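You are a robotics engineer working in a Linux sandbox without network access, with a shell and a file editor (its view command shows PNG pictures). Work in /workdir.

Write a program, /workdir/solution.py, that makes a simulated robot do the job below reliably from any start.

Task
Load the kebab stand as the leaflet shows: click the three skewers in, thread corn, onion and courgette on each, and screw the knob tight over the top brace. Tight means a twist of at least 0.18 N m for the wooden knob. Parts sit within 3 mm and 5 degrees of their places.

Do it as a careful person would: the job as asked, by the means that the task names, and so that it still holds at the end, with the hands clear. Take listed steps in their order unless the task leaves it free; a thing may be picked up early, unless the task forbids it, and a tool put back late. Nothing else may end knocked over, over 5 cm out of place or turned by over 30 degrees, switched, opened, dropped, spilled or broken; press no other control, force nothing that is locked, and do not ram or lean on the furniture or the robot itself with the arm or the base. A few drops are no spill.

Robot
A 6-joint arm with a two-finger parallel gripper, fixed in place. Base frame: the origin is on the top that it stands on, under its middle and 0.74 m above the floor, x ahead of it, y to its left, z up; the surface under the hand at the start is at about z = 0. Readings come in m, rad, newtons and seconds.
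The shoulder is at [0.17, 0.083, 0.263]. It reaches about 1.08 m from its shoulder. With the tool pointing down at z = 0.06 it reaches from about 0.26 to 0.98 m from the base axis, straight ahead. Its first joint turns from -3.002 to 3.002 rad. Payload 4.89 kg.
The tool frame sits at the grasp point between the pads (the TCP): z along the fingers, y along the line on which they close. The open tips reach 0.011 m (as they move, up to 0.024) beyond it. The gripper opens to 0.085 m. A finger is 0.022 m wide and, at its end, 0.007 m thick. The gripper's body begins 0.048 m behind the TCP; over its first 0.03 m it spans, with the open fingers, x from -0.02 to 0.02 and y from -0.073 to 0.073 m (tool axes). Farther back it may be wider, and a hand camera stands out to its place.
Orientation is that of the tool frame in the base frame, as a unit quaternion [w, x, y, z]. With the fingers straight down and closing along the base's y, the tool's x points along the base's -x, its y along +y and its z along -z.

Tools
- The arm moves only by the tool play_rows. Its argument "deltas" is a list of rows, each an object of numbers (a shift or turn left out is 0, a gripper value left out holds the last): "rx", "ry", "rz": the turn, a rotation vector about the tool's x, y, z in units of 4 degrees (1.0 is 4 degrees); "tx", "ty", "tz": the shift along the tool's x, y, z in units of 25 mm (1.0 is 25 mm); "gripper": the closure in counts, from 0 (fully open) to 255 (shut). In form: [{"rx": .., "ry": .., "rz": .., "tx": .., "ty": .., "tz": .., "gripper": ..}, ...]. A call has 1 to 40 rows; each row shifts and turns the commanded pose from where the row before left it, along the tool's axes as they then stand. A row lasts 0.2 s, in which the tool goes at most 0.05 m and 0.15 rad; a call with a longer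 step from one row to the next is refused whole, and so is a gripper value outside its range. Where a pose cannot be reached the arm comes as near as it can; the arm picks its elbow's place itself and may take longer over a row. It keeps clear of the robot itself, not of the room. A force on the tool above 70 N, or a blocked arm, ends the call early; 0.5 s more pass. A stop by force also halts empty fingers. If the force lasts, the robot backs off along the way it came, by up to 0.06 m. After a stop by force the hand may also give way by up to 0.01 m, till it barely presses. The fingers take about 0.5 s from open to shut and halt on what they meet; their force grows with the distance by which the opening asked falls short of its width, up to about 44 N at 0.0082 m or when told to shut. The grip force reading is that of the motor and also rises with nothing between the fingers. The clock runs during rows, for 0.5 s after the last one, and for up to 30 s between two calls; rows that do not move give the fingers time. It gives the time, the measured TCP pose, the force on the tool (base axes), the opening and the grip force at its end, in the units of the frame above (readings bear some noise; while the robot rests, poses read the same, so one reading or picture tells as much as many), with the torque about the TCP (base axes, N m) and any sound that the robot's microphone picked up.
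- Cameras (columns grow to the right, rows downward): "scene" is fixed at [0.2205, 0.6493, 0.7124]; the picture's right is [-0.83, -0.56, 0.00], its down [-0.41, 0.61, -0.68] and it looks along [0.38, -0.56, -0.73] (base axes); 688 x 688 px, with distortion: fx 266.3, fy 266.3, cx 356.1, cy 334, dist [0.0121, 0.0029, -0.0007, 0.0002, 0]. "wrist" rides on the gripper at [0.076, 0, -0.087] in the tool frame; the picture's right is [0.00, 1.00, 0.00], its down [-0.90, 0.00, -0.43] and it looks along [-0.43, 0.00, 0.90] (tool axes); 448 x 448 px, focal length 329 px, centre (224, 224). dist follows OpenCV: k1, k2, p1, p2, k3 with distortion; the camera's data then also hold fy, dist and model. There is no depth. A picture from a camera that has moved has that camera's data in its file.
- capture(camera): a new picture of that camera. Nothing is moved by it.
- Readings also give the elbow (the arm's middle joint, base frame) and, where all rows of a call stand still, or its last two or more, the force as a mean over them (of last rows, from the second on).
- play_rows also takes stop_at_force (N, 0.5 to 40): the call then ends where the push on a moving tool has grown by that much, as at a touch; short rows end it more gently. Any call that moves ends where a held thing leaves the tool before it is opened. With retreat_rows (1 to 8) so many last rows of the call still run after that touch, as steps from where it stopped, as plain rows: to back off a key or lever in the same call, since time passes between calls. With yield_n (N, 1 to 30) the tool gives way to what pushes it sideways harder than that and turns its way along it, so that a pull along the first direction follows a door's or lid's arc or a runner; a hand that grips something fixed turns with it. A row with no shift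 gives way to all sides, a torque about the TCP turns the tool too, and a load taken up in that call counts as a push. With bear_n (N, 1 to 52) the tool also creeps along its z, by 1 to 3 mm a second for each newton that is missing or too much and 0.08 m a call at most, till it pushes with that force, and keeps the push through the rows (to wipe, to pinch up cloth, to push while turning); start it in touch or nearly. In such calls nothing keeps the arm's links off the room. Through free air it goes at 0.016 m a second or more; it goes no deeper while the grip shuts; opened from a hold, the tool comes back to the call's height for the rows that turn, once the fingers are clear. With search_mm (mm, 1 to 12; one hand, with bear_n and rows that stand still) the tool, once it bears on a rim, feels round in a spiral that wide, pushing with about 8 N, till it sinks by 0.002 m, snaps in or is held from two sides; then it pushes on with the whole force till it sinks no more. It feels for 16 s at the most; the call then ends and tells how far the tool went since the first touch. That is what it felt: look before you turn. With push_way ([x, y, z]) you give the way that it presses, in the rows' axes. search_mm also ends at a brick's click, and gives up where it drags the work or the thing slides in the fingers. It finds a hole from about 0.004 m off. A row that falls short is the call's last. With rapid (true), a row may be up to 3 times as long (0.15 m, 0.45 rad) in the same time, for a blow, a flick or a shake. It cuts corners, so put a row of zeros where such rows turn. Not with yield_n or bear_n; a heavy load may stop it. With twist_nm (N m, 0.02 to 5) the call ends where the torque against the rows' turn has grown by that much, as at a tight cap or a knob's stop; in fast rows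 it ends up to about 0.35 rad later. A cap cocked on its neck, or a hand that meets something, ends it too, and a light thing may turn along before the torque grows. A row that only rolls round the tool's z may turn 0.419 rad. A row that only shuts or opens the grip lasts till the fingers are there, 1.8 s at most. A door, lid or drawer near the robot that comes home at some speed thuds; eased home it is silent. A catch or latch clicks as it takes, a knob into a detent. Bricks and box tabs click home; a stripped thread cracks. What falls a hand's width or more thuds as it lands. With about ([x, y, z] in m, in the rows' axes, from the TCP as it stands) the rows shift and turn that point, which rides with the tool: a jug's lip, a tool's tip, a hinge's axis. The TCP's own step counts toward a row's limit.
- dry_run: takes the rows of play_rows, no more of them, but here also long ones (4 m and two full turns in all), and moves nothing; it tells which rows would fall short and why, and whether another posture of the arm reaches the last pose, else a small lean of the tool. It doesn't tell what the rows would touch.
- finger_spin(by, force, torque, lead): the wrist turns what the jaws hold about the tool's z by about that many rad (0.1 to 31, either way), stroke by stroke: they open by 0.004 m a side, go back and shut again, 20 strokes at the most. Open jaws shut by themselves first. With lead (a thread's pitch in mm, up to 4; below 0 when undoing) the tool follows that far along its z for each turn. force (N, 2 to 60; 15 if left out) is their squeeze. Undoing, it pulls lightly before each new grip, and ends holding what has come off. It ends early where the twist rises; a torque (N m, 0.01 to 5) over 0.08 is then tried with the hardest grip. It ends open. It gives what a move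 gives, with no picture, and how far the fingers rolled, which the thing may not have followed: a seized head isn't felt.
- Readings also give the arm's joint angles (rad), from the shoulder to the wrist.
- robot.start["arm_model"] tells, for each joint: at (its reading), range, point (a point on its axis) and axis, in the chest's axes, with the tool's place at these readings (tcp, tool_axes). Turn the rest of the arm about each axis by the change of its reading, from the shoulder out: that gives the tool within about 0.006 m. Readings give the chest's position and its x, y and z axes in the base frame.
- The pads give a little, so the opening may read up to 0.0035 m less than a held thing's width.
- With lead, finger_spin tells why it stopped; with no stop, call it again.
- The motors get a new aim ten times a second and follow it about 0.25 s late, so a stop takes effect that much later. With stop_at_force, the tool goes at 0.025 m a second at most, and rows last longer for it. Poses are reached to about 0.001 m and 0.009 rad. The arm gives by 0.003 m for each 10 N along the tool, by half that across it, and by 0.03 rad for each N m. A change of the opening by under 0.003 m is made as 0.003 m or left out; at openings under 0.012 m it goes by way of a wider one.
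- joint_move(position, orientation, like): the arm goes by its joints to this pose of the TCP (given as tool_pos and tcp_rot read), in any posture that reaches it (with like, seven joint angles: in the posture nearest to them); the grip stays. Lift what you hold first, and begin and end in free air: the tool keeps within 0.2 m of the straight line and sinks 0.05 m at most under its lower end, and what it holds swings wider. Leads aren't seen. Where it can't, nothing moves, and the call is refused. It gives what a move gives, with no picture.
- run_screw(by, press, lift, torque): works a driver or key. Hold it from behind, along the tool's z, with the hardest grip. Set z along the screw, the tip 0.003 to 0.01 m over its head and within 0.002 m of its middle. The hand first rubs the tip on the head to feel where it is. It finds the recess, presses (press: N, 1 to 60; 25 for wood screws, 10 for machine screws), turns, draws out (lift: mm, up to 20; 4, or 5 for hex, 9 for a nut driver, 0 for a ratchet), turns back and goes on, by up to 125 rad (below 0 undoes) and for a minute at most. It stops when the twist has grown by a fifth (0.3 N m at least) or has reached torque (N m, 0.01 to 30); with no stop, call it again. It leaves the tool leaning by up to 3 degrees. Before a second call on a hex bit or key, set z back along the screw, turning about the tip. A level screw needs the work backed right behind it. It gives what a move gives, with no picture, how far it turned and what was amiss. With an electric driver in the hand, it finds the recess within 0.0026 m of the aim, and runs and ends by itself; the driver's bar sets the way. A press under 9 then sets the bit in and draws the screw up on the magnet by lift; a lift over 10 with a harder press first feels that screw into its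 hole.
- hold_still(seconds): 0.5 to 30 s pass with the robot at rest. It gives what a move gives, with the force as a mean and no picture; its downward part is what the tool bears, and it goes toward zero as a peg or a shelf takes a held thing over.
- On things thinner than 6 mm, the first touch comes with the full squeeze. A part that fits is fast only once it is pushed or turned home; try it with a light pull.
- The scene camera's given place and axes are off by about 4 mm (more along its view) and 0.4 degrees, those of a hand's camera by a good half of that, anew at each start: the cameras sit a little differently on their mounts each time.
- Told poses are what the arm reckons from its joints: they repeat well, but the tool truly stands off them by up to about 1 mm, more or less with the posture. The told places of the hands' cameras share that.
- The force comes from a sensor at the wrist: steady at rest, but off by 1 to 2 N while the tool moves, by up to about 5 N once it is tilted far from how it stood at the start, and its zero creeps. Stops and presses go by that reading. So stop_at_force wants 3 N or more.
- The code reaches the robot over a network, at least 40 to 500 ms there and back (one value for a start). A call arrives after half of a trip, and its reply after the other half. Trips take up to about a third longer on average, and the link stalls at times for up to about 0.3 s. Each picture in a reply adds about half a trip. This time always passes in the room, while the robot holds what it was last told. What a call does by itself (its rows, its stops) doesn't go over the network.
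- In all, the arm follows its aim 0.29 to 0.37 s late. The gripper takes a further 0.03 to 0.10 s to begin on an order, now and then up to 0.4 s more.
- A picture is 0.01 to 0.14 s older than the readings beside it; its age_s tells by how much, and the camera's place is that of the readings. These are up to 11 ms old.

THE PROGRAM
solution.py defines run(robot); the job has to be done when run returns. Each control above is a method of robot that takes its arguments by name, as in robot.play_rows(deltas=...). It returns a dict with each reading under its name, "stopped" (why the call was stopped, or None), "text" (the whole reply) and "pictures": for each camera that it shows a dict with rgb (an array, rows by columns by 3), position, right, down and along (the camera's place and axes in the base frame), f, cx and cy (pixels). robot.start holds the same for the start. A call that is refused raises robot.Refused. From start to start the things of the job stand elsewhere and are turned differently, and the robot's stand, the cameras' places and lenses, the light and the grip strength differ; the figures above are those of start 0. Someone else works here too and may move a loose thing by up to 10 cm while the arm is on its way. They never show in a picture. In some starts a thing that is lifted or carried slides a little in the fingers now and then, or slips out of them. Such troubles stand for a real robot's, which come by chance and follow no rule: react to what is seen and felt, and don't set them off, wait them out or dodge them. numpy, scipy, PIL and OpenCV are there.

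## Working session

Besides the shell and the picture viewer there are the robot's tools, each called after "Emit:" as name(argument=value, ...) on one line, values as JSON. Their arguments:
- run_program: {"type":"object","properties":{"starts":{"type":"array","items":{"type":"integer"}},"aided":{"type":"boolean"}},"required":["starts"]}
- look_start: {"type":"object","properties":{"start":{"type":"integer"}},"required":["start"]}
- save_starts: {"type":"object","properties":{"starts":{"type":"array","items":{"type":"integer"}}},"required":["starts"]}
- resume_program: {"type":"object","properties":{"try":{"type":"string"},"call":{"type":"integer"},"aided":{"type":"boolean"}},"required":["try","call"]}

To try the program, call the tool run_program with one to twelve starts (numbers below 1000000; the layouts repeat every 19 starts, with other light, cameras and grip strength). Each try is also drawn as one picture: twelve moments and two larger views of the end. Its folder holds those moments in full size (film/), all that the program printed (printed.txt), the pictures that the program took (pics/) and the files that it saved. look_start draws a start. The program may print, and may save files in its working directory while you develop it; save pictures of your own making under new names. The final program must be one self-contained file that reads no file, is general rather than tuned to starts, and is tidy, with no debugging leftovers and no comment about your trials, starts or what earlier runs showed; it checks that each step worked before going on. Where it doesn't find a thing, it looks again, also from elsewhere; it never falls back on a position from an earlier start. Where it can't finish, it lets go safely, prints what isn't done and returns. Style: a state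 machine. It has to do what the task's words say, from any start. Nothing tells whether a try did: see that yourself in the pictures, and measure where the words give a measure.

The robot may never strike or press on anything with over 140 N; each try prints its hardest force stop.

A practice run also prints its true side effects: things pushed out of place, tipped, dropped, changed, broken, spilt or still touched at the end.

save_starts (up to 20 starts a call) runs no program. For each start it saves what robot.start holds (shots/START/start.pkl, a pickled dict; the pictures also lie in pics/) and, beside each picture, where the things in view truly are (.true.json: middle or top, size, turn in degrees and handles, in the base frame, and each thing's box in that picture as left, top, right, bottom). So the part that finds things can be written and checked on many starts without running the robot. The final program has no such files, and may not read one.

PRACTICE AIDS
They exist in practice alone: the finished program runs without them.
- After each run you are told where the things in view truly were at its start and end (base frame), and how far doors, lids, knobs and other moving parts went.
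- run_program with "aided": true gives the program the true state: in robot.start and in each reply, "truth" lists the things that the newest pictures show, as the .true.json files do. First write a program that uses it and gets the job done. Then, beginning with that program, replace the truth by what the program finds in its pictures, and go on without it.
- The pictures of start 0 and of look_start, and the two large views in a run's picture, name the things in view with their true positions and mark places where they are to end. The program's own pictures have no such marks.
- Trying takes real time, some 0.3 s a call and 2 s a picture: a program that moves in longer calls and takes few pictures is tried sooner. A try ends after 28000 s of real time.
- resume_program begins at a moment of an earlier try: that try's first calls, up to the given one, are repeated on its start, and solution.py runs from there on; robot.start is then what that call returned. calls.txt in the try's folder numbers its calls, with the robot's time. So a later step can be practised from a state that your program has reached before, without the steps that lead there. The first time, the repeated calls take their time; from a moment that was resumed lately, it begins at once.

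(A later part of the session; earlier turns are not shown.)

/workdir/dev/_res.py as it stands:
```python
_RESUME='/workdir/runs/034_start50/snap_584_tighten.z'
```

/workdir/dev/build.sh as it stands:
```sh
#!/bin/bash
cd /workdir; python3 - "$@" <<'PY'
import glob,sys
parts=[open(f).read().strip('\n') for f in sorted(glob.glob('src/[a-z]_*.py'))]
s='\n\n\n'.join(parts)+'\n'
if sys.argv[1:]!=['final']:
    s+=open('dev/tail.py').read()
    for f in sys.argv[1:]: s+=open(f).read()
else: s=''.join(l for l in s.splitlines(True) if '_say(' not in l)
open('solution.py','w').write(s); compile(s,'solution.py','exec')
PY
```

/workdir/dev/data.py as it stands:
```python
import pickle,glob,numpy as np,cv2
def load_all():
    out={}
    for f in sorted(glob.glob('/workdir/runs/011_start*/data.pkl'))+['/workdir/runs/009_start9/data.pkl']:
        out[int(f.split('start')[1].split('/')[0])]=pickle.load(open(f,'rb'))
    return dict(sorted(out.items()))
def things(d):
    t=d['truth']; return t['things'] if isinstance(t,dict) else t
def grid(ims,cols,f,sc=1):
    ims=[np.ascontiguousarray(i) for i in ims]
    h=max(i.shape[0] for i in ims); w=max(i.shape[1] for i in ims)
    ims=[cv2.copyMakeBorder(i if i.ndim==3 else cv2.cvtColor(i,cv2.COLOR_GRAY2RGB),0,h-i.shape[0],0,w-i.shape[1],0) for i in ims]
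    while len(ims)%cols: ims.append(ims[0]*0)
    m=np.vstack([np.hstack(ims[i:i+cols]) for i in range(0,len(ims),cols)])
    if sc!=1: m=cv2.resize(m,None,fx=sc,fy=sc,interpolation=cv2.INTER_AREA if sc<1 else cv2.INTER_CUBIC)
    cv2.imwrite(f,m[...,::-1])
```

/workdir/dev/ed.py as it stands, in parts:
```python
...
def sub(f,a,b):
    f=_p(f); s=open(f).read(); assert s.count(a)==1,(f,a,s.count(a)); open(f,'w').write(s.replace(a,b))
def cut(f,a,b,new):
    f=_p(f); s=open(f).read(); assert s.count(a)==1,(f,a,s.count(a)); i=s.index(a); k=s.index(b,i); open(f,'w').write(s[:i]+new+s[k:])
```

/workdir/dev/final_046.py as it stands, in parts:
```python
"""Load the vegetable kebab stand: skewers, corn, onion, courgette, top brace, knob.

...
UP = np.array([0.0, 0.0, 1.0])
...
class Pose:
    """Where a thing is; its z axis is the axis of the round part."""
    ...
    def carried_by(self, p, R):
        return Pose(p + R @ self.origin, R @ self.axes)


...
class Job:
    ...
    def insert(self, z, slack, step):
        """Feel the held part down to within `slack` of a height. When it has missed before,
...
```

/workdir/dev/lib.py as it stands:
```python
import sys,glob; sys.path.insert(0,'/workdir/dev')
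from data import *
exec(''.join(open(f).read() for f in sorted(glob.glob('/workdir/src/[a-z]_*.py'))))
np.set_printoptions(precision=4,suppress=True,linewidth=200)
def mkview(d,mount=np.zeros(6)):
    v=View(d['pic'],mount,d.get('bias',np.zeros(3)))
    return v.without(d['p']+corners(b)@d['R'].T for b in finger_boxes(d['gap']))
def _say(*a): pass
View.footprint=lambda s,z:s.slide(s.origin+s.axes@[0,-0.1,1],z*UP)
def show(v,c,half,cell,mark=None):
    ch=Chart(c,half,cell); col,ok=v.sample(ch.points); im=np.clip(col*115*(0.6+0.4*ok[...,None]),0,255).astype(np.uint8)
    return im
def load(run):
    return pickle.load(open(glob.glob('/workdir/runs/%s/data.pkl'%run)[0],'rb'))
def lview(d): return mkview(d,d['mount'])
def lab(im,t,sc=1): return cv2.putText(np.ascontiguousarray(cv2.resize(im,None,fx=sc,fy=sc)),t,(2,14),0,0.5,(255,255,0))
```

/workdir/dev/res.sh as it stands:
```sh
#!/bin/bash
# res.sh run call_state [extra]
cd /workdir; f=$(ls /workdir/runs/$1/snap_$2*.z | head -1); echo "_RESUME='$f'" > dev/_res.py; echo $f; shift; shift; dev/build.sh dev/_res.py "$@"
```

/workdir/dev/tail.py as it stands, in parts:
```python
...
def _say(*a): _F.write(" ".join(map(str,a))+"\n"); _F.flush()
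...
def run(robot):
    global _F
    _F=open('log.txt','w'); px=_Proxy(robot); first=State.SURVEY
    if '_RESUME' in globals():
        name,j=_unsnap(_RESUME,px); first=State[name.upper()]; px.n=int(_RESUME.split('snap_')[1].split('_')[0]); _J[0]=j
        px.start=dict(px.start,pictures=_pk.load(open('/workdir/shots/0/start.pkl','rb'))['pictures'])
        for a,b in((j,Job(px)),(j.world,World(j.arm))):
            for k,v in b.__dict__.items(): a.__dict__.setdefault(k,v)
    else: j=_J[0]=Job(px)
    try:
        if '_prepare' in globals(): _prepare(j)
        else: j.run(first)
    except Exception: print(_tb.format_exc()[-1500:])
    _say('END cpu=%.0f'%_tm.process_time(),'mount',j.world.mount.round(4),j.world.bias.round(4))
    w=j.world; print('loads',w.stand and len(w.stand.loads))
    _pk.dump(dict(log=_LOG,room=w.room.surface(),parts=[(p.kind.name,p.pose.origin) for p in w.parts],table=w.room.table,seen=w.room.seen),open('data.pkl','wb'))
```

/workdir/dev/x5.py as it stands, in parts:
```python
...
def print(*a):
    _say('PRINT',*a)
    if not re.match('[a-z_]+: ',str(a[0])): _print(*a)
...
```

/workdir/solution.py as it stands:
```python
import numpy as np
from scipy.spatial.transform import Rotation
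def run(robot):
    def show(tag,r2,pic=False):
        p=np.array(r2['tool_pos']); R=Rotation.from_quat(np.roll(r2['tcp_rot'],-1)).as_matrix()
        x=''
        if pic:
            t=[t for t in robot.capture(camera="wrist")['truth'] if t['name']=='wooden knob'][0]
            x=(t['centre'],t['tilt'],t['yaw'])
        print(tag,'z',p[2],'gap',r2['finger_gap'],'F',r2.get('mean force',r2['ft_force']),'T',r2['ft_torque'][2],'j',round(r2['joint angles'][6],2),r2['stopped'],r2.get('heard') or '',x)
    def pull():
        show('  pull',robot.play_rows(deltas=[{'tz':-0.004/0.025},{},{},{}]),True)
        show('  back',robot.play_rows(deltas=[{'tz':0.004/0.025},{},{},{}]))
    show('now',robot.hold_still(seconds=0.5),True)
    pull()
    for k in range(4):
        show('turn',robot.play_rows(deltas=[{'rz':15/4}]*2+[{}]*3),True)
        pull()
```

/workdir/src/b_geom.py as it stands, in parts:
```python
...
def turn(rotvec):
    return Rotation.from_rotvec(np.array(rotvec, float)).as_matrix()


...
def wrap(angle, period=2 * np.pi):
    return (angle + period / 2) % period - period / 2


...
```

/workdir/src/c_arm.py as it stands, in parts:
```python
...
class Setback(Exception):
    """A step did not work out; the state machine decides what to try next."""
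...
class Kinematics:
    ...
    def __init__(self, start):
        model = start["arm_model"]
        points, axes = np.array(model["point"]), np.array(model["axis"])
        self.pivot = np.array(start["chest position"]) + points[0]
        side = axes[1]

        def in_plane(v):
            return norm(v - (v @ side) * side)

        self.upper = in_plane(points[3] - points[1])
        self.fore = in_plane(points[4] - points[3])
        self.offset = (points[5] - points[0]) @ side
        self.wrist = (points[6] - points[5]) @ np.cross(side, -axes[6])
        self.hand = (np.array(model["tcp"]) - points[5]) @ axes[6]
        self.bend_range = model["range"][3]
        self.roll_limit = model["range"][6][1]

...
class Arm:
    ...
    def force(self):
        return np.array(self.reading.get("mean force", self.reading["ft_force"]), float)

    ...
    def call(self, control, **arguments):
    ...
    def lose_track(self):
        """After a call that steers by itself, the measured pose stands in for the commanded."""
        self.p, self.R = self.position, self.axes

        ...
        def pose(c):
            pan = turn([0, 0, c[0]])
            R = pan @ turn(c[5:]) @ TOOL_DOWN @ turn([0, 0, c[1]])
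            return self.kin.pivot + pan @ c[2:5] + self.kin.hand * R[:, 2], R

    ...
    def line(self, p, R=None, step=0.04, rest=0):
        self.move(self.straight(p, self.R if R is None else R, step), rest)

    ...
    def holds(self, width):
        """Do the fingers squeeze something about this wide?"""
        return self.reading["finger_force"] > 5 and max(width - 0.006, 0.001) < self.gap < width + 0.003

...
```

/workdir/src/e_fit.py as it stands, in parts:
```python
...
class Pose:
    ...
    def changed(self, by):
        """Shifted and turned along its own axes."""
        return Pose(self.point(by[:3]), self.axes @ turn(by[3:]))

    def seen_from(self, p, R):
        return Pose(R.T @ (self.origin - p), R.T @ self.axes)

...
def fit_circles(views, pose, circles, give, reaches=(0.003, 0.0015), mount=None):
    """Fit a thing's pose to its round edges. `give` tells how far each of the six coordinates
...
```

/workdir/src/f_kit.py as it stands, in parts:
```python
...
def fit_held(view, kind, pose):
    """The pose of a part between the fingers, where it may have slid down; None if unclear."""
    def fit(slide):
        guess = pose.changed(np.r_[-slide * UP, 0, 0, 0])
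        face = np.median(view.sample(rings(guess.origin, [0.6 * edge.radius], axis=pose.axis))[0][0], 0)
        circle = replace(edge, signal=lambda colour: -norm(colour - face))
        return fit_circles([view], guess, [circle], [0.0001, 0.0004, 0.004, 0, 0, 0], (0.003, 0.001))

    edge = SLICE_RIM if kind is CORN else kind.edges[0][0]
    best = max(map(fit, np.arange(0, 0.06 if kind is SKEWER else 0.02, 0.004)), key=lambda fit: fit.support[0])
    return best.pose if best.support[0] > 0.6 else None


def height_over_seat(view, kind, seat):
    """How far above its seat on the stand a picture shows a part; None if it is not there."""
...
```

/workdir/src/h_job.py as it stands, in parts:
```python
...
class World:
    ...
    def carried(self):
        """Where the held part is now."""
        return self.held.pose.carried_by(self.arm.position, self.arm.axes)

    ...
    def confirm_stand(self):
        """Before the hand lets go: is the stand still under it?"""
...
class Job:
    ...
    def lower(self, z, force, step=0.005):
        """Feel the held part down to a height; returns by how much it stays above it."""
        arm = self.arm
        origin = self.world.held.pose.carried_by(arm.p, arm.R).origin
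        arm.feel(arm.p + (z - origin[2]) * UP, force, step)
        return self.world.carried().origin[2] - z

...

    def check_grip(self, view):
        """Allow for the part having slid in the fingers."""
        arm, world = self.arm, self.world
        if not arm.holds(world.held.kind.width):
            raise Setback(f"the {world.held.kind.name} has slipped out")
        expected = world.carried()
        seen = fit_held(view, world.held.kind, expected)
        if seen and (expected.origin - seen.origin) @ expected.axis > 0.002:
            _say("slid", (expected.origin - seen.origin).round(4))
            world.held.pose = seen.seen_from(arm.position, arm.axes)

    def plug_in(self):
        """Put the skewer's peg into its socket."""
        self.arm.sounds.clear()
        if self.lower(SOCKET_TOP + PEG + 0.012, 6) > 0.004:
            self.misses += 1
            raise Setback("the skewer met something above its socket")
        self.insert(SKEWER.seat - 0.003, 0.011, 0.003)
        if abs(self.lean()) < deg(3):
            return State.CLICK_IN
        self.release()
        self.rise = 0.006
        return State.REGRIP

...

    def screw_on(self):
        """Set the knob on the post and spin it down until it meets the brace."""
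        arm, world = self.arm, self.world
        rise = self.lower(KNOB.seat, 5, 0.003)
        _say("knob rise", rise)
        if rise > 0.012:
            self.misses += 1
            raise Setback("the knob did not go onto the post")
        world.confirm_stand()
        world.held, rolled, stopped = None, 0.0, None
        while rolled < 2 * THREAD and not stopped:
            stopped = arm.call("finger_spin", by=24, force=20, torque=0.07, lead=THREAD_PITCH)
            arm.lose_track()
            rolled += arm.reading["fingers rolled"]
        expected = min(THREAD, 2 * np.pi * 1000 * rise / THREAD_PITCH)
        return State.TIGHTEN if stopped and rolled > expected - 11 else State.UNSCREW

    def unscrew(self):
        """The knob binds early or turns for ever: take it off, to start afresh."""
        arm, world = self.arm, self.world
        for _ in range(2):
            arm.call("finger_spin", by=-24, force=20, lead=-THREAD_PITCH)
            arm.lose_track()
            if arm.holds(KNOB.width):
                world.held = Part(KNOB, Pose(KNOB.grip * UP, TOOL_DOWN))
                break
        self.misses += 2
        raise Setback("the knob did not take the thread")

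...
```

```bash
cd /workdir && cp dev/final_046.py solution.py && for f in runs/04[45]*/log.txt runs/033*/log.txt; do awk '/fingers rolled/{s+=$4} END{printf "%.1f ", s}' $f; done; echo; cat > /tmp/br.py <<'E'
import sys; sys.path.insert(0,'/workdir/dev')
from lib import *
import re
rows=[]
for f in sorted(glob.glob('/workdir/runs/0[2-4]*_start*/data.pkl')):
    try: D=pickle.load(open(f,'rb'))
    except Exception as e: continue
    log=open(f.replace('data.pkl','log.txt')).read()
    for i,d in enumerate(D['log']):
        if not d.get('held') or not d.get('truth') or d['held'][0]!='top brace' or d['tag']!='carry': continue
        T=[t for t in d['truth'] if t['name']=='top brace']; S=[t for t in d['truth'] if t['name']=='kebab stand']
        if not T: continue
        t=T[0]; a=np.radians(t['yaw'])
        hub=np.array(t['centre'])-0.0134*np.array([np.sin(a),-np.cos(a),0])+0.009*UP
        exp=Pose(d['held'][1],d['held'][2]).carried_by(d['p'],d['R'])
        e=(hub-exp.origin)@d['R']*1e3; dy=(np.degrees(a-exp.yaw)+30+60)%120-60
        m=re.search(r'pic %d .*?\n(SEAT_BRACE.*?)\n(VERIFY|RECOVER)'%i,log,re.S)
        miss=m and m.group(2)=='RECOVER'
        rows.append(dict(run=f.split('/')[3],i=i,d=d,exp=exp,hub=hub,e=e,dy=dy,tilt=t['tilt'],miss=miss))
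        if miss or abs(dy)>1.6 or abs(e[0])>1.6: print(f.split('/')[3],i,e.round(1),round(dy,1),t['tilt'],round(np.degrees(exp.tilt),1),'MISS' if miss else '')
print(len(rows))
pickle.dump([{k:(v if k!='exp' else (v.origin,v.axes)) for k,v in r.items()} for r in rows],open('/tmp/br.pkl','wb'))
E
python3 /tmp/br.py
```

```text
34.3 34.2 34.3 34.4 34.2 34.5 0.0 34.2 34.2 34.2 34.5 34.3 34.4 34.2 35.6 34.3 34.2 34.5 34.4 34.4 34.2 34.4 34.3 34.2 0.0 34.5 0.0 34.2 34.2 34.3 
023_start2 73 [0.6 0.1 1.1] -2.1 0 0.4 
024_start8 78 [ 1.6 -0.5 -0.8] -2.0 12 12.0 
027_start30 76 [0.2 0.  0. ] 2.3 0 0.0 
028_start31 69 [-0.1 -0.2  0.1] 7.6 0 0.4 MISS
028_start31 70 [-0.5  0.   5.5] 8.0 1 0.1 MISS
028_start31 73 [-0.8 -0.1  0. ] -2.3 0 0.4 MISS
028_start31 74 [-0.  -0.2 -0.9] -2.9 7 0.1 
034_start49 80 [-0.4 -0.1 -0.4] 2.7 0 0.2 MISS
034_start50 85 [0.1 0.3 0.1] 0.4 0 0.2 MISS
034_start51 77 [0.1 0.5 0.1] 8.0 0 0.3 MISS
034_start51 79 [-0.6  0.5 -8.9] 7.9 0 0.5 MISS
034_start52 78 [0.3 0.5 0.3] -0.1 0 0.3 MISS
044_start236 75 [ 1.9 -0.1 -0.6] -1.3 12 11.8 
045_start258 88 [-0.1  0.7  3.6] -2.3 0 0.3 
045_start272 71 [-0.4 -0.5  0.3] 7.8 0 0.2 MISS
045_start272 72 [ 0.  -0.4  0.6] 7.8 0 0.2 MISS
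045_start316 82 [-1.2  0.2  0.5] 4.4 0 0.1 MISS
045_start316 83 [-1.3  0.3 -0.3] 5.5 1 0.1 
58
```

```bash
cd /workdir && cat > /tmp/br2.py <<'E'
import sys; sys.path.insert(0,'/workdir/dev')
from lib import *
import time
rows=pickle.load(open('/tmp/br.pkl','rb'))
def fit_held_brace(view,pose):
    fits=[fit_circles([view], pose.changed(np.r_[-slide*UP, yaw*UP]), BRACE.edges[0], [0.002,0.002,0.003,0,0,0.05],(0.004,0.002,0.001)) for slide in (0,0.006) for yaw in deg([0,-7,7])]
    return max(fits,key=lambda f:f.support.sum())
ims=[];E=[]
for r in rows:
    d=r['d']; v=lview(d); exp=Pose(*r['exp']); t=time.time()
    f=fit_held_brace(v,exp)
    e=(f.pose.origin-r['hub'])@d['R']*1e3; dy=np.degrees(wrap(f.pose.yaw-exp.yaw))-r['dy']
    E.append(np.r_[e,dy])
    print(r['run'],r['i'],f.support.round(2),'err',e.round(1),round(dy,1),'| before',(-r['e']).round(1),round(-r['dy'],1),'%.2fs'%(time.time()-t))
E=np.array(E); print(E.mean(0),E.std(0))
E
python3 /tmp/br2.py
```

```text
023_start0 75 [0.51 0.69 0.8  0.72] err [-0.2  0.6  0.9] -0.4 | before [-0.   0.8 -0.2] -0.2 0.34s
023_start1 75 [0.69 0.72 0.92 0.  ] err [-1.5  0.1 -0.7] 0.1 | before [-0.1 -0.1 -0.9] 0.2 0.35s
023_start2 73 [0.79 0.22 0.95 0.  ] err [-0.4  0.1 -0.5] -0.1 | before [-0.6 -0.1 -1.1] 2.1 0.31s
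023_start3 77 [0.86 0.   0.94 0.97] err [-0.2  0.4  0.3] 0.4 | before [0.1 0.7 0.1] 0.5 0.24s
024_start10 79 [0.81 0.   0.95 0.59] err [-0.1  0.3 -0.1] 0.5 | before [-0.3  0.1 -0.2] 0.4 0.33s
024_start4 81 [0.87 0.   0.62 0.95] err [0.5 0.6 0.2] -0.3 | before [0.3 0.8 0.4] -0.2 0.32s
024_start5 75 [0.71 0.75 0.91 0.92] err [ 0.  -0.   0.3] 0.2 | before [ 0.6 -0.3 -0.3] 0.2 0.38s
024_start6 71 [0.89 0.7  0.   0.97] err [0.3 0.1 0.6] 0.3 | before [ 0.5 -0.   0. ] 0.1 0.26s
024_start7 71 [0.82 0.   0.94 0.  ] err [ 0.  -0.2  0. ] 0.3 | before [ 0.6 -0.6 -0.5] 0.6 0.20s
024_start8 78 [0.67 0.   0.69 0.84] err [-2.4  1.   2. ] -0.4 | before [-1.6  0.5  0.8] 2.0 0.35s
027_start28 77 [0.87 0.   0.69 0.95] err [-0.2 -1.  -0. ] -0.2 | before [-0.4 -0.5  0. ] -0.1 0.26s
027_start30 76 [0.81 0.38 0.97 0.64] err [-0.5 -0.9 -0.1] -0.3 | before [-0.2 -0.  -0. ] -2.3 0.33s
027_start32 74 [0.66 0.   0.95 0.  ] err [-1.1  0.9  0.5] 0.2 | before [-1.1  0.4  1.3] 0.2 0.32s
027_start34 78 [0.76 0.86 0.88 0.78] err [0.1 0.1 0.6] -0.2 | before [0.5 0.5 0.1] -0.4 0.29s
027_start35 75 [0.74 0.   0.98 0.  ] err [0.3 0.  0.3] 0.1 | before [ 0.4 -0.   0.1] 0.4 0.32s
028_start31 69 [0.86 0.   0.97 0.66] err [-0.4  0.8  0.2] 0.1 | before [ 0.1  0.2 -0.1] -7.6 0.52s
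028_start31 70 [0.86 0.   0.94 0.84] err [-0.5  0.1  0.2] -0.5 | before [ 0.5 -0.  -5.5] -8.0 0.35s
028_start31 73 [0.72 0.74 0.83 0.94] err [ 0.4 -0.1  0.4] -0.6 | before [ 0.8  0.1 -0. ] 2.3 0.32s
028_start31 74 [0.59 0.08 0.88 0.98] err [ 0.4  0.1 -1.8] 1.1 | before [0.  0.2 0.9] 2.9 0.35s
031_start12 115 [0.8  0.   0.98 0.84] err [-0.4  0.2  0.4] 0.6 | before [-0.3  0.1  0.5] 0.4 0.31s
031_start14 119 [0.68 0.78 0.64 0.83] err [-0.4  0.4 -0.1] -0.2 | before [0.2 0.4 0.1] -0.6 0.33s
031_start2 110 [0.77 0.31 0.98 0.  ] err [-0.8  0.4  0.2] -0.2 | before [-0.4  0.1  0.2] -0.2 0.27s
033_start38 72 [0.68 0.65 0.81 0.72] err [-0.5  0.4  0.5] 0.1 | before [-0.5 -0.3  0. ] 0.1 0.32s
033_start39 72 [0.79 0.72 0.92 0.  ] err [-1.2 -0.5 -0.9] 0.0 | before [-0.9  0.1 -0.7] 0.1 0.29s
033_start40 73 [0.79 0.28 0.95 0.  ] err [ 0.2 -0.4  0.3] -0.4 | before [ 0.3 -0.1 -0. ] -0.5 0.25s
033_start41 83 [0.89 0.   0.76 0.92] err [ 0.7  0.7 -0. ] 0.4 | before [ 1.5  0.2 -0.1] 0.1 0.25s
033_start43 72 [0.82 0.78 0.91 1.  ] err [-0.1 -0.2  0.3] 0.2 | before [ 0.1 -0.5 -0. ] 0.4 0.29s
033_start45 75 [0.71 0.   0.92 0.  ] err [-0.3  0.3  0.4] 0.5 | before [-0.6  0.2 -0. ] 0.3 0.29s
033_start46 76 [0.7  0.   0.74 0.72] err [-2.  -0.1  0.8] -0.8 | before [-1.2  0.2 -0.5] -1.1 0.35s
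033_start48 74 [0.79 0.   0.97 0.66] err [-0.8  0.3  0.3] 0.4 | before [-1.  -0.6  0. ] 0.3 0.44s
034_start49 80 [0.83 0.   0.98 0.53] err [ 0.  -0.2  0.7] 0.1 | before [0.4 0.1 0.4] -2.7 0.37s
034_start50 85 [0.76 0.   0.98 0.75] err [-0.5 -0.2  0.1] -0.1 | before [-0.1 -0.3 -0.1] -0.4 0.34s
034_start51 77 [0.64 0.   0.97 0.  ] err [-0.2 -0.5  0.9] -0.6 | before [-0.1 -0.5 -0.1] -8.0 0.36s
034_start51 79 [0.77 0.88 0.89 0.97] err [ 0.1 -0.1  0.6] 0.3 | before [ 0.6 -0.5  8.9] -7.9 0.37s
034_start52 78 [0.78 0.86 0.85 0.92] err [-0.7 -0.7  0.6] -0.5 | before [-0.3 -0.5 -0.3] 0.1 0.22s
037_start61 74 [0.84 0.   0.59 0.94] err [-1.3  0.4  0.4] -0.2 | before [-0.7  0.4 -0. ] -0.2 0.24s
044_start213 77 [0.82 0.   0.59 0.95] err [-1.   0.5 -0.1] -0.0 | before [-1.1  0.7 -0. ] -0.0 0.21s
044_start228 71 [0.66 0.62 0.81 0.77] err [-0.2  0.4  0.2] 0.2 | before [0.2 0.4 0.1] 0.1 0.34s
044_start236 75 [0.64 0.34 0.7  0.94] err [-2.4  0.6  0.6] -0.5 | before [-1.9  0.1  0.6] 1.3 0.37s
044_start250 103 [0.74 0.   0.84 0.88] err [ 0.4  0.1 -0. ] 0.3 | before [ 0.7 -0.3 -0.4] -0.1 0.20s
044_start256 74 [0.84 0.   0.75 0.94] err [ 0.2 -1.   0.2] -0.5 | before [ 0.3 -0.4  0.1] -0.3 0.30s
044_start268 79 [0.87 0.12 0.95 0.  ] err [-0.2 -0.1 -0.1] 0.1 | before [ 0.  -0.  -0.4] 0.0 0.24s
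044_start290 82 [0.72 0.72 0.81 0.91] err [-0.7 -1.   0. ] 0.0 | before [-0.8  0.  -0.1] -1.2 0.25s
044_start295 73 [0.89 0.   0.94 0.56] err [-0.4  0.2  0.2] 0.3 | before [-0.5 -0.6 -0.2] 0.0 0.37s
044_start58 72 [0.79 0.82 0.89 0.  ] err [-0.8 -1.   0.4] -0.0 | before [-0.1 -0.3 -1.4] 0.1 0.30s
045_start206 85 [0.79 0.   0.95 0.  ] err [ 0.2 -0.4  0.1] -0.1 | before [ 0.8 -0.4  0.3] 0.2 0.23s
045_start214 77 [0.71 0.8  0.97 0.97] err [-0.8 -1.2 -0.7] -0.7 | before [-1.2 -1.6 -0.4] -0.6 0.28s
045_start258 88 [0.78 0.09 0.92 0.66] err [-0.5 -0.8  0.8] -0.5 | before [ 0.1 -0.7 -3.6] 2.3 0.25s
045_start261 71 [0.7  0.91 0.7  0.94] err [0.2 0.3 0.8] -0.2 | before [0.1 0.6 0.1] 0.4 0.24s
045_start271 72 [0.66 0.7  0.77 0.8 ] err [-1.1  0.7  0.3] 0.2 | before [-0.7  0.2  0.1] 0.4 0.32s
045_start272 71 [0.92 0.69 0.   0.97] err [ 0.1  0.5 -0.1] 0.3 | before [ 0.4  0.5 -0.3] -7.8 0.44s
045_start272 72 [0.89 0.72 0.   0.97] err [-0.1  0.4 -0.8] 0.2 | before [-0.   0.4 -0.6] -7.8 0.36s
045_start272 75 [0.74 0.81 0.66 0.84] err [-0.   0.4  0.2] 0.3 | before [ 0.1  0.1 -0. ] 0.5 0.24s
045_start282 78 [0.76 0.   0.97 0.  ] err [ 1.  -0.7  0.7] -0.1 | before [ 0.8 -0.5  0.4] 0.1 0.25s
045_start303 73 [0.76 0.77 0.83 0.81] err [-0.3 -0.5  0.8] 0.2 | before [-0.4 -0.2  0.5] 0.0 0.29s
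045_start304 73 [0.74 0.63 0.94 0.78] err [-0.2 -0.4 -0.3] -0.3 | before [ 0.1 -0.2 -0.1] -0.4 0.48s
045_start316 82 [0.84 0.   0.97 0.78] err [ 0.7 -0.4  0.2] -0.1 | before [ 1.2 -0.2 -0.5] -4.4 0.33s
045_start316 83 [0.84 0.   0.98 0.66] err [ 0.3 -0.4  0.4] -0.3 | before [ 1.3 -0.3  0.3] -5.5 0.40s
[-0.3289 -0.0073  0.2151 -0.0216] [0.683  0.529  0.5334 0.3716]
```

```bash
cd /workdir && cat dev/ed.py && python3 - <<'E'
import sys; sys.path.insert(0,'/workdir/dev')
from ed import *
sub('f_kit','''    """The pose of a part between the fingers, where it may have slid down; None if unclear."""''',
'''    """The pose of a round part that has slid down between the fingers; None if it seems not to have."""''')
sub('f_kit','''    return best.pose if best.support[0] > 0.6 else None


def height_over_seat''','''    return best.pose if best.support[0] > 0.6 and (pose.origin - best.pose.origin) @ pose.axis > 0.002 else None


def fit_held_brace(view, pose):
    """The pose of the brace between the fingers, where it may have slid or turned; None if unclear."""
    fits = [fit_circles([view], pose.changed(np.r_[-slide * UP, yaw * UP]), BRACE.edges[0],
                        [0.002, 0.002, 0.003, 0, 0, 0.05], (0.004, 0.002, 0.001))
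            for slide, yaw in itertools.product((0, 0.006, 0.012), deg([0, -7, 7]))]
    best = max(fits, key=lambda fit: fit.support.sum())
    return best.pose if best.support[0] > 0.45 and best.support[1:].max() > 0.6 else None


def height_over_seat''')
cut('h_job','''    def check_grip(self, view):''','''    def plug_in(self):''','''    def check_grip(self, view):
        """Allow for the part having shifted in the fingers."""
        arm, world, kind = self.arm, self.world, self.world.held.kind
        if not arm.holds(kind.width):
            raise Setback(f"the {kind.name} has slipped out")
        expected = world.carried()
        seen = fit_held_brace(view, expected) if kind is BRACE else fit_held(view, kind, expected)
        if seen:
            _say("slid", (expected.origin - seen.origin).round(4), np.degrees(wrap(seen.yaw - expected.yaw)).round(1))
            world.held.pose = seen.seen_from(arm.position, arm.axes)

''')
E
cat dev/x5.py; echo ------; cat dev/x4.py; echo -----; cat src/g_room.py
```

```text
def _p(f): return f if '/' in f else '/workdir/src/%s.py'%f
def sub(f,a,b):
    f=_p(f); s=open(f).read(); assert s.count(a)==1,(f,a,s.count(a)); open(f,'w').write(s.replace(a,b))
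def cut(f,a,b,new):
    f=_p(f); s=open(f).read(); assert s.count(a)==1,(f,a,s.count(a)); i=s.index(a); k=s.index(b,i); open(f,'w').write(s[:i]+new+s[k:])

# practice harness: let go of parts over their places; misjudge a skewer's slide
_P={'skewer':1,'corn wheel':0.34,'onion slice':0.34,'courgette slice':0.5,'top brace':1,'knob':1}
_print=print
def print(*a):
    _say('PRINT',*a)
    if not re.match('[a-z_]+: ',str(a[0])): _print(*a)
def _prepare(j):
    arm=j.arm; w=j.world; rng=np.random.default_rng(int(_tm.time()*1000)%2**32); done=set(); lower=Job.lower
    def lower2(self,z,force,step=0.005):
        n=len(w.stand.loads); k=w.held.kind; first=n not in done; done.add(n)
        if arm.robot.n>1400: raise SystemError
        if first and n==0:
            d=rng.uniform(0.006,0.035); _say('DROP misjudge %.3f'%d); w.held.pose.origin[2]-=d
        elif first and rng.random()<_P[k.name]:
            low={SKEWER:0.046,KNOB:0.189}.get(k,0.15+k.depth); now=w.carried().origin[2]
            h=low+(now-low)*rng.random()**2
            arm.line(arm.p+(h-now)*UP,step=0.02); arm.jaws(k.width+0.012); _say('DROP',k.name,'%.3f'%(h-low))
            arm.call('hold_still',seconds=1); raise Setback('dropped')
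        return lower(self,z,force,step)
    Job.lower=lower2
    j.run()
------

# practice harness: let go of parts over edges, again and again
_PLAN=[(BRACE,4),(KNOB,3),(ONION,2),(CORN,2),(COURGETTE,2)]
_print=print
def print(*a):
    _say('PRINT',*a)
    if not re.match('[a-z_]+: ',str(a[0])): _print(*a)
def _prepare(j):
    arm=j.arm; w=j.world; rng=np.random.default_rng(int(_tm.time()*1000)%2**32); cur=[SKEWER,0]
    Job.still_to_load=lambda self:[cur[0]]*cur[0].count
    def carry2(self):
        if arm.robot.n>1500: return State.DONE
        k=w.held.kind; self.check_grip(w.watch_stand(heading_of(arm.R))); _say('rise 0'); self.effort=0; self.fumbles.clear()
        if cur[1]==0:
            self.set_down(); return State.DONE
        cur[1]-=1
        for _ in range(30):
            u=rng.random(); sl=[p.pose.origin for p in w.parts if p.kind in SLICES]
            if u<0.6: spot=w.stand.pose.origin+rng.uniform(0.075,0.12)*level(rng.uniform(0,7))
            elif u<0.8: spot=w.rack[rng.integers(len(w.rack))]+rng.uniform(0.06,0.07)*level(rng.uniform(0,7))
            else: spot=sl[rng.integers(len(sl))]+rng.uniform(0.03,0.07)*level(rng.uniform(0,7))
            p=at_height(spot,rng.uniform(0.075,0.10) if k is BRACE else rng.uniform(0.08,0.2)); R=arm.R
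            P=w.pilot()
            if P.crowding(p,R,0.06,0.02,w.held)<0.3 and (path:=P.route(p,R)): break
        else: return State.DONE
        arm.move(path); arm.jaws(k.width+0.008)
        _say('DROP',k.name,0,p.round(3),'to stand %.2f'%flat_distance(p,w.stand.pose.origin))
        arm.call('hold_still',seconds=1); arm.jaws(0)
        raise Setback('dropped')
    Job.carry=carry2
    Job.still_to_load=lambda self:[k for k in LEAFLET_ORDER for _ in range(k.count)]
    j.survey(); j.calibrate()
    Job.still_to_load=lambda self:[cur[0]]*cur[0].count
    for cur[:] in _PLAN:
        j.effort=0
        if arm.robot.n<1300: j.run(State.CHOOSE)
-----
# ---------------------------------------------------------------- keeping clear

class Room:
    """Whatever else stands on the table, taken as the space no picture has seen through."""

    HEIGHTS = np.arange(0.015, 0.29, 0.01)

    def __init__(self, scene, pivot):
        self.chart = Chart(at_height(pivot, 0), 1.1, 0.01)
        self.ground = self.chart.points
        self.table = self.table_top(scene)
        self.middle = self.ground[self.table].mean(0)
        self.seen = np.zeros_like(self.table)
        self.bare = np.zeros_like(self.table)      # where the table top itself has been seen
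        self.solid = np.array([ndimage.binary_dilation(self.table, iterations=12)] * len(self.HEIGHTS))
        self.exempt(pivot, 0.2)

    def table_top(self, scene):
        """The hull of the largest group of patches in the table's colour in the scene picture."""
        colour, clear = scene.sample(self.ground)
        colour = cv2.blur(colour, (3, 3))
        tint = norm(colour / light(colour)[..., None] - TABLE_BLUE / light(TABLE_BLUE))
        patches = ndimage.binary_opening((tint < 0.12) & (light(colour) < 1.4) & clear)
        groups = ndimage.label(ndimage.binary_dilation(patches, iterations=9))[0] * patches
        sizes = np.bincount(groups[patches], minlength=1)
        if sizes.max() < 1000:
            return np.ones_like(clear)
        hull = cv2.convexHull(np.argwhere(groups.T == sizes.argmax()).astype(np.int32))
        return ndimage.binary_dilation(cv2.fillConvexPoly(np.zeros(clear.shape, np.uint8), hull, 1),
                                       iterations=4)

    def exempt(self, centre, radius):
        """Leave out a spot that is accounted for in another way."""
        self.solid[:, flat_distance(self.ground, centre) < radius] = False

    def carve(self, view):
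        """Clear the space through which the picture shows the table, wood or floor."""
        colour = cv2.GaussianBlur(view.colour, (0, 0), 1.0) + 0.01
        plain = is_table(colour) | (colour[..., 2] < 0.8 * np.minimum(colour[..., 0], colour[..., 1]))
        plain = cv2.morphologyEx(np.uint8(plain), cv2.MORPH_CLOSE, np.ones((4, 4)))
        plain = cv2.morphologyEx(plain, cv2.MORPH_OPEN, np.ones((17, 17)))
        plain = np.pad(cv2.erode(plain, np.ones((7, 7))) * view.clear > 0, 1)
        k, i, j = np.nonzero(self.solid)
        u, v = (view.pixels(self.ground[i, j] + self.HEIGHTS[k, None] * UP) + 1.5).astype(int).T
        self.solid[k, i, j] = ~plain[v.clip(0, len(plain) - 1), u.clip(0, len(plain[0]) - 1)]
        covered = view.covers(self.ground)
        self.seen |= covered
        self.bare |= covered & is_table(view.sample(self.ground)[0])

    def surface(self):
        """Points on the outside of what may be solid and stands on the table."""
        standing = np.logical_and.accumulate(self.solid & self.seen)
        blobs, _ = ndimage.label(ndimage.binary_opening(standing[0], iterations=2))
        large = (np.bincount(blobs.ravel())[blobs] > 400) & (blobs > 0)
        standing[self.HEIGHTS > 0.04] &= large      # only a leaflet is both large and tall
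        k, i, j = np.nonzero(standing & ~ndimage.binary_erosion(standing))
        return self.ground[i, j] + self.HEIGHTS[k, None] * UP


HAND_BOXES = [((-0.020, -0.068, -0.078), (0.020, 0.068, -0.048)),
              ((-0.041, -0.024, -0.290), (0.041, 0.024, -0.078)),       # these two make a cylinder
              ((-0.024, -0.043, -0.290), (0.024, 0.043, -0.078)),
              ((0.030, -0.045, -0.125), (0.100, 0.045, -0.070))]
LINK_RADIUS = 0.05
LEANS = deg([0, -6, 6, -12, 12, -18, 18, -24, 24, -30, 30])
HEADINGS = deg(np.arange(0, 360, 10))


class Pilot:
    """Chooses poses and paths that are in reach and clear of a cloud of obstacle points."""

    def __init__(self, arm, obstacles, load=None):
        self.arm, self.obstacles, self.load = arm, obstacles, load

    def crowding(self, p, R, gap, margin, load=None):
        """Zero where hand, wrist and load have `margin` all round; 4 for each that touches."""
        links = self.arm.kin.links(p, R)
        if links is None:
            return np.inf
        points = self.obstacles[self.obstacles[:, 2] > p[2] - 0.16]
        local = (points - p) @ R
        local = local[(abs(local[:, :2]) < 0.11 + margin).all(1) & (local[:, 2] < 0.13)]
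        gaps = []
        for low, high in finger_boxes(gap) + HAND_BOXES:
            beyond = np.maximum(low - local, local - high)
            beyond = beyond[(beyond < margin).all(1)]
            gaps.append((norm(np.maximum(beyond, 0)) + np.minimum(beyond.max(1), 0)).min(initial=1))
        gaps += [(p + corners(box) @ R.T)[:, 2].min() - BOARD_TOP for box in HAND_BOXES]
        if load:
            gaps.append((p + load.surface() @ R.T)[:, 2].min() - BOARD_TOP)
        for top, radius, height in load.kind.body if load else ():
            near = (local - load.pose.point(top)) @ load.pose.axes
            gaps.append(np.maximum(norm(near[:, :2]) - radius,
                                   abs(near[:, 2] + height / 2) - height / 2).min(initial=1))
        tall = points[points[:, 2] > links[:, 2].min() - LINK_RADIUS - margin]
        gaps.append(norm(tall[:, None] - links).min(initial=1) - LINK_RADIUS)
        return (np.maximum(2 - 2 * np.array(gaps) / margin, 0) ** 2).sum()

    def over(self, p, R, z):
        """The point at height z above p, drawn inwards as far as the arm's reach demands."""
        inward = unit(at_height(self.arm.kin.pivot - p, 0))
        spots = (at_height(p, z) + shift * inward for shift in np.arange(0, 0.2, 0.005))
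        return next((q for q in spots if self.arm.kin.links(q, R) is not None), at_height(p, z))

    def route(self, p, R, then=()):
        """A path to a pose, crossing as low as is safe; None if the arm cannot follow it
        or the poses that are to come after it."""
        arm, options = self.arm, []
        lowest = max(arm.p[2], p[2])
        for z in [lowest] + [z for z in np.arange(0.16, 0.45, 0.04) if z > lowest + 0.015]:
            a, b = self.over(arm.p, arm.R, z), self.over(p, R, z)
            across = arm.around(b, R, (a, arm.R))
            path = arm.straight(a, arm.R, 0.04) + across + arm.straight(p, R, 0.04, (b, R))
            short = norm(b - a) < 0.02 and norm(rotvec(arm.R.T @ R)) < 0.1
            crowding = (max(self.crowding(*pose, arm.gap, 0.008 if short else 0.025, self.load)
                            for pose in across)
                        + max(self.crowding(*pose, arm.gap, 0.008, self.load) for pose in path))
            options.append((round(crowding, 1), z, path))
            if crowding < 0.5 and arm.can_follow(path + list(then)):
                return path
            if sum(option[0] < 0.5 for option in options) > 1:
                return None
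        crowding, _, path = min(options, key=lambda option: option[:2])
        return path if 0.5 <= crowding < 4 and arm.can_follow(path + list(then)) else None

    def reach(self, options, rise):
        """Move to `rise` above the first of the ranked options that the arm can go down to."""
        refused = []
        for _, p, R in options:
            if sum(norm(R[:, 2] - way) < 0.07 for way in refused) < 2:
                path = self.route(p + rise, R, then=[(p - 0.004 * UP, R)])
                if path:
                    self.arm.move(path)
                    self.arm.settle()
                    return p, R
                refused.append(R[:, 2])
            if len(refused) > 40:
                break
        raise NoWay("the place is out of reach")

    def go(self, poses):
        """Move to the first of these poses that is clear and can be reached."""
        clear = (pose for pose in poses if self.crowding(*pose, self.arm.gap, 0.025, self.load) < 0.5)
        for pose in itertools.islice(clear, 12):
            path = self.route(*pose)
            if path:
                return self.arm.move(path, rest=1)
        raise NoWay("no way to the place to look from")

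    def rank(self, options, gap, rise):
        """Sort (cost, p, R) options by their cost and by the crowding on the way down to them."""
        def total(cost, p, R):
            return cost + max(self.crowding(p + share * rise, R, gap, 0.014) for share in (0, 0.5, 1))

        heap = [(cost, n, False, p, R) for n, (cost, p, R) in enumerate(options)]
        heapq.heapify(heap)
        while heap:
            cost, n, final, p, R = heapq.heappop(heap)
            if not final:
                heapq.heappush(heap, (total(cost, p, R), n, True, p, R))
            elif cost < np.inf:
                yield cost, p, R


def viewpoints(target, heading, height, ahead=deg(10), side=0.0):
    """Tool poses, best first, from which the hand camera sees a point, `ahead` of its tool axis."""
    for swerve, lift, lean in itertools.product(deg([0, 40, -40, 90, -90, 140, -140]),
                                                (0, 0.05, 0.1, 0.15), LEANS):
        R = attitude(heading + swerve, lean)
        sight = R @ [-np.sin(ahead), 0, np.cos(ahead)]
        camera = target + sight * (height + lift - CAMERA_AT[2] - target[2]) / sight[2]
        yield camera - R @ CAMERA_AT + side * R[:, 1], R
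```

```bash
cd /workdir && python3 - <<'E'
import sys,pickle; sys.path.insert(0,'/workdir/dev')
print(pickle.load(open('shots/0/start.pkl','rb'))['arm_model']['range'])
from ed import *
cut('h_job','''    def screw_on(self):''','''    def unscrew(self):''','''    def start_thread(self):
        """Turn the knob with the wrist until a light pull finds it fast; returns how far it turned."""
        arm, step = self.arm, deg(70)
        for turned in np.arange(3) * step:
            if turned:
                arm.line(arm.p, arm.R @ turn(step * UP))
            arm.line(arm.p + 0.004 * UP, rest=3)
            fast = arm.force[2] < -5
            arm.line(arm.p - 0.0045 * UP)
            _say("pull", fast)
            if fast:
                return turned
        self.misses += 2
        raise Setback("the knob missed the thread")

    def screw_on(self):
        """Start the knob on the post and spin it down until it meets the brace."""
        arm, world = self.arm, self.world
        rise = self.lower(KNOB.seat, 5, 0.003)
        _say("knob rise", rise)
        if rise > 0.012:
            self.misses += 1
            raise Setback("the knob did not go onto the post")
        world.confirm_stand()
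        rolled = self.start_thread()
        world.held, stopped = None, None
        while rolled < 2 * THREAD and not stopped:
            stopped = arm.call("finger_spin", by=24, force=20, torque=0.07, lead=THREAD_PITCH)
            arm.lose_track()
            rolled += arm.reading["fingers rolled"]
        expected = min(THREAD, 2 * np.pi * 1000 * rise / THREAD_PITCH)
        return State.TIGHTEN if stopped and rolled > expected - 11 else State.UNSCREW

''')
E
grep -n "THREAD\b" src/*.py; ls runs/045_start272/snap* | tail -22 | tr '\n' ' '; ls runs/045_start316/snap* | tail -14 | tr '\n' ' '
```

```text
[[-2.96706, 2.96706], [-1.65806, 1.95477], [0.0, 0.0], [0.03491, 2.86234], [-1.15192, 4.76475], [-2.96706, 2.96706], [-3.05433, 3.05433]]
src/f_kit.py:7:THREAD, THREAD_PITCH = 34, 1.25     # how far the knob turns to its seat, and mm per turn
src/h_job.py:636:        while rolled < 2 * THREAD and not stopped:
src/h_job.py:640:        expected = min(THREAD, 2 * np.pi * 1000 * rise / THREAD_PITCH)
runs/045_start272/snap_385_seat_brace.z runs/045_start272/snap_387_recover.z runs/045_start272/snap_390_set_down.z runs/045_start272/snap_409_carry.z runs/045_start272/snap_415_seat_brace.z runs/045_start272/snap_419_verify.z runs/045_start272/snap_422_choose.z runs/045_start272/snap_435_set_down.z runs/045_start272/snap_454_carry.z runs/045_start272/snap_460_screw_on.z runs/045_start272/snap_465_tighten.z runs/045_start272/snap_485_verify.z runs/045_start272/snap_488_choose.z runs/045_start272/snap_488_finish.z runs/045_start272/snap_48_carry.z runs/045_start272/snap_54_plug_in.z runs/045_start272/snap_61_verify.z runs/045_start272/snap_64_choose.z runs/045_start272/snap_77_carry.z runs/045_start272/snap_83_plug_in.z runs/045_start272/snap_90_verify.z runs/045_start272/snap_93_choose.z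 runs/045_start316/snap_480_carry.z runs/045_start316/snap_486_screw_on.z runs/045_start316/snap_48_carry.z runs/045_start316/snap_491_tighten.z runs/045_start316/snap_510_verify.z runs/045_start316/snap_513_choose.z runs/045_start316/snap_513_finish.z runs/045_start316/snap_54_plug_in.z runs/045_start316/snap_61_verify.z runs/045_start316/snap_64_choose.z runs/045_start316/snap_77_carry.z runs/045_start316/snap_83_plug_in.z runs/045_start316/snap_90_verify.z runs/045_start316/snap_93_choose.z 
```

```bash
cd /workdir && ls runs/045_start272/snap_3[67]* | tr '\n' ' '; cat > dev/x6.py <<'E'

# practice harness: misjudge the knob's place in the fingers once
_carry=Job.carry; _once=[0]
def _carry2(self):
    if self.world.held.kind is KNOB and not _once[0]:
        _once[0]=1; self.world.held.pose.origin[0]+=0.007; _say('MISJUDGE')
    return _carry(self)
Job.carry=_carry2
E
dev/res.sh 045_start272 $(ls runs/045_start272/ | grep -E 'snap_36[0-9]_carry|snap_37[0-9]_carry' | head -1 | sed 's/snap_//; s/\.z//') dev/x6.py; python3 dev/smoke.py
```

```text
runs/045_start272/snap_369_carry.z runs/045_start272/snap_375_seat_brace.z runs/045_start272/snap_376_recover.z runs/045_start272/snap_379_carry.z /workdir/runs/045_start272/snap_369_carry.z
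```

```bash
cd /workdir && cat dev/smoke.py; python3 dev/smoke.py; echo rc $?; tail -12 solution.py
```

```text
import pickle,runpy,os,sys,numpy as np,ast,builtins,symtable
from scipy.spatial.transform import Rotation as Ro
src=open('/workdir/solution.py').read()
os.makedirs('/tmp/smoke',exist_ok=True); os.chdir('/tmp/smoke')
G=runpy.run_path('/workdir/solution.py')
def walk(t):
    for s in t.get_symbols():
        if s.is_global() and s.is_referenced() and s.get_name() not in G and not hasattr(builtins,s.get_name()) and s.get_name() not in('eye','out','_F','_RESUME','_prepare'): print('UNDEFINED',s.get_name(),'in',t.get_name())
    for c in t.get_children(): walk(c)
walk(symtable.symtable(src,'s','exec'))
T=ast.parse(src); defined={n.name for n in ast.walk(T) if isinstance(n,ast.FunctionDef)}|{n.attr for n in ast.walk(T) if isinstance(n,ast.Attribute) and isinstance(n.ctx,ast.Store)}|{n.target.id for n in ast.walk(T) if isinstance(n,ast.AnnAssign)}
for n in ast.walk(T):
    if isinstance(n,ast.Attribute) and (getattr(n.value,'id',None) in('self','arm','world','stand','kind','view','room','pilot','part','fit','pose','held') or getattr(n.value,'attr',None) in('arm','world','stand','kind','room','part','pose','held')) and n.attr not in defined|{'HEIGHTS'}: print('ATTR?',n.attr,n.lineno)
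    if isinstance(n,ast.Attribute) and getattr(n.value,'id',None)=='State' and n.attr not in G['State'].__members__: print('STATE?',n.attr)
class Stop(BaseException): pass
class R:
    class Refused(Exception): pass
    def __init__(s): s.start=pickle.load(open('/workdir/shots/0/start.pkl','rb')); s.r=dict(s.start); s.n=0
    def pose(s): return np.array(s.r['tool_pos']),Ro.from_quat(np.roll(s.r['tcp_rot'],-1))
    def tick(s):
        s.n+=1
        if s.n>12: raise Stop
        return s.r
    def play_rows(s,deltas,**k):
        p,q=s.pose()
        for d in deltas:
            p=p+q.apply([d.get(a,0)*.025 for a in('tx','ty','tz')]); q=q*Ro.from_rotvec([np.radians(4)*d.get(a,0) for a in('rx','ry','rz')])
        s.r=dict(s.r,tool_pos=p.tolist(),tcp_rot=np.roll(q.as_quat(),1).tolist()); return s.tick()
    def __getattr__(s,k): return lambda **kw: s.tick()
if '_RESUME' not in G:
    try: G['run'](R())
    except Stop: print('smoke ok')
rc 0
    _say('END cpu=%.0f'%_tm.process_time(),'mount',j.world.mount.round(4),j.world.bias.round(4))
    w=j.world; print('loads',w.stand and len(w.stand.loads))
    _pk.dump(dict(log=_LOG,room=w.room.surface(),parts=[(p.kind.name,p.pose.origin) for p in w.parts],table=w.room.table,seen=w.room.seen),open('data.pkl','wb'))
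_RESUME='/workdir/runs/045_start272/snap_369_carry.z'

# practice harness: misjudge the knob's place in the fingers once
_carry=Job.carry; _once=[0]
def _carry2(self):
    if self.world.held.kind is KNOB and not _once[0]:
        _once[0]=1; self.world.held.pose.origin[0]+=0.007; _say('MISJUDGE')
    return _carry(self)
Job.carry=_carry2
```

Emit:
resume_program(try="045_start272", call=369, aided=true)

```text
start 272: the program ran to its end; ended at 967 s after 122 calls; force stops 0; side effects: none; picture: runs/054_start272/film.png
truly, at the start (base frame, m): kebab stand middle [0.325, 0.684, 0.078], turned -87.0 degrees; corn wheel middle [0.221, 0.509, 0.023], turned -113.0 degrees; corn wheel middle [0.106, 0.581, 0.015], turned 145.0 degrees; corn wheel middle [0.366, 0.468, 0.023], turned -170.0 degrees; onion slice middle [0.05, 0.402, 0.012], turned -134.0 degrees; onion slice middle [0.384, 0.267, 0.012], turned 112.0 degrees; onion slice middle [0.179, 0.714, 0.012], turned -60.0 degrees; courgette slice middle [0.018, 0.489, 0.014], turned 16.0 degrees; courgette slice middle [0.395, 0.385, 0.022], turned -94.0 degrees; courgette slice middle [0.313, 0.394, 0.022], turned -166.0 degrees; top brace middle [0.05, 0.832, 0.009], turned -26.0 degrees; steel skewer middle [0.287, 0.836, 0.078], turned -93.0 degrees; steel skewer middle [0.342, 0.833, 0.078], turned -93.0 degrees; steel skewer middle [0.397, 0.831, 0.078], turned -93.0 degrees; wooden knob middle [0.312, 0.954, 0.016], turned 92.0 degrees; vegetable board middle [0.29, 0.468, 0.004], turned -90.0 degrees
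truly, at the end (base frame, m): kebab stand middle [0.325, 0.683, 0.078], turned -87.0 degrees; corn wheel middle [0.354, 0.638, 0.049], turned -64.0 degrees; corn wheel middle [0.273, 0.68, 0.049], turned 59.0 degrees; corn wheel middle [0.35, 0.73, 0.049], turned 25.0 degrees; onion slice middle [0.35, 0.73, 0.076], turned 31.0 degrees; onion slice middle [0.354, 0.638, 0.076], turned -175.0 degrees; onion slice middle [0.273, 0.679, 0.076], turned -172.0 degrees; courgette slice middle [0.273, 0.679, 0.102], turned -69.0 degrees; courgette slice middle [0.354, 0.638, 0.102], turned -31.0 degrees; courgette slice middle [0.35, 0.73, 0.102], turned 28.0 degrees; top brace middle [0.312, 0.682, 0.138], turned -88.0 degrees; steel skewer middle [0.349, 0.73, 0.08], turned 88.0 degrees; steel skewer middle [0.354, 0.638, 0.08], turned -20.0 degrees; steel skewer middle [0.272, 0.68, 0.08], turned -160.0 degrees; wooden knob middle [0.325, 0.683, 0.163], turned -8.0 degrees; leaflet middle [0.548, 0.611, 0.133], turned -87.0 degrees
screw_on: the knob missed the thread
The stand is loaded; the knob was tightened to 0.34 N m.
loads 14
```

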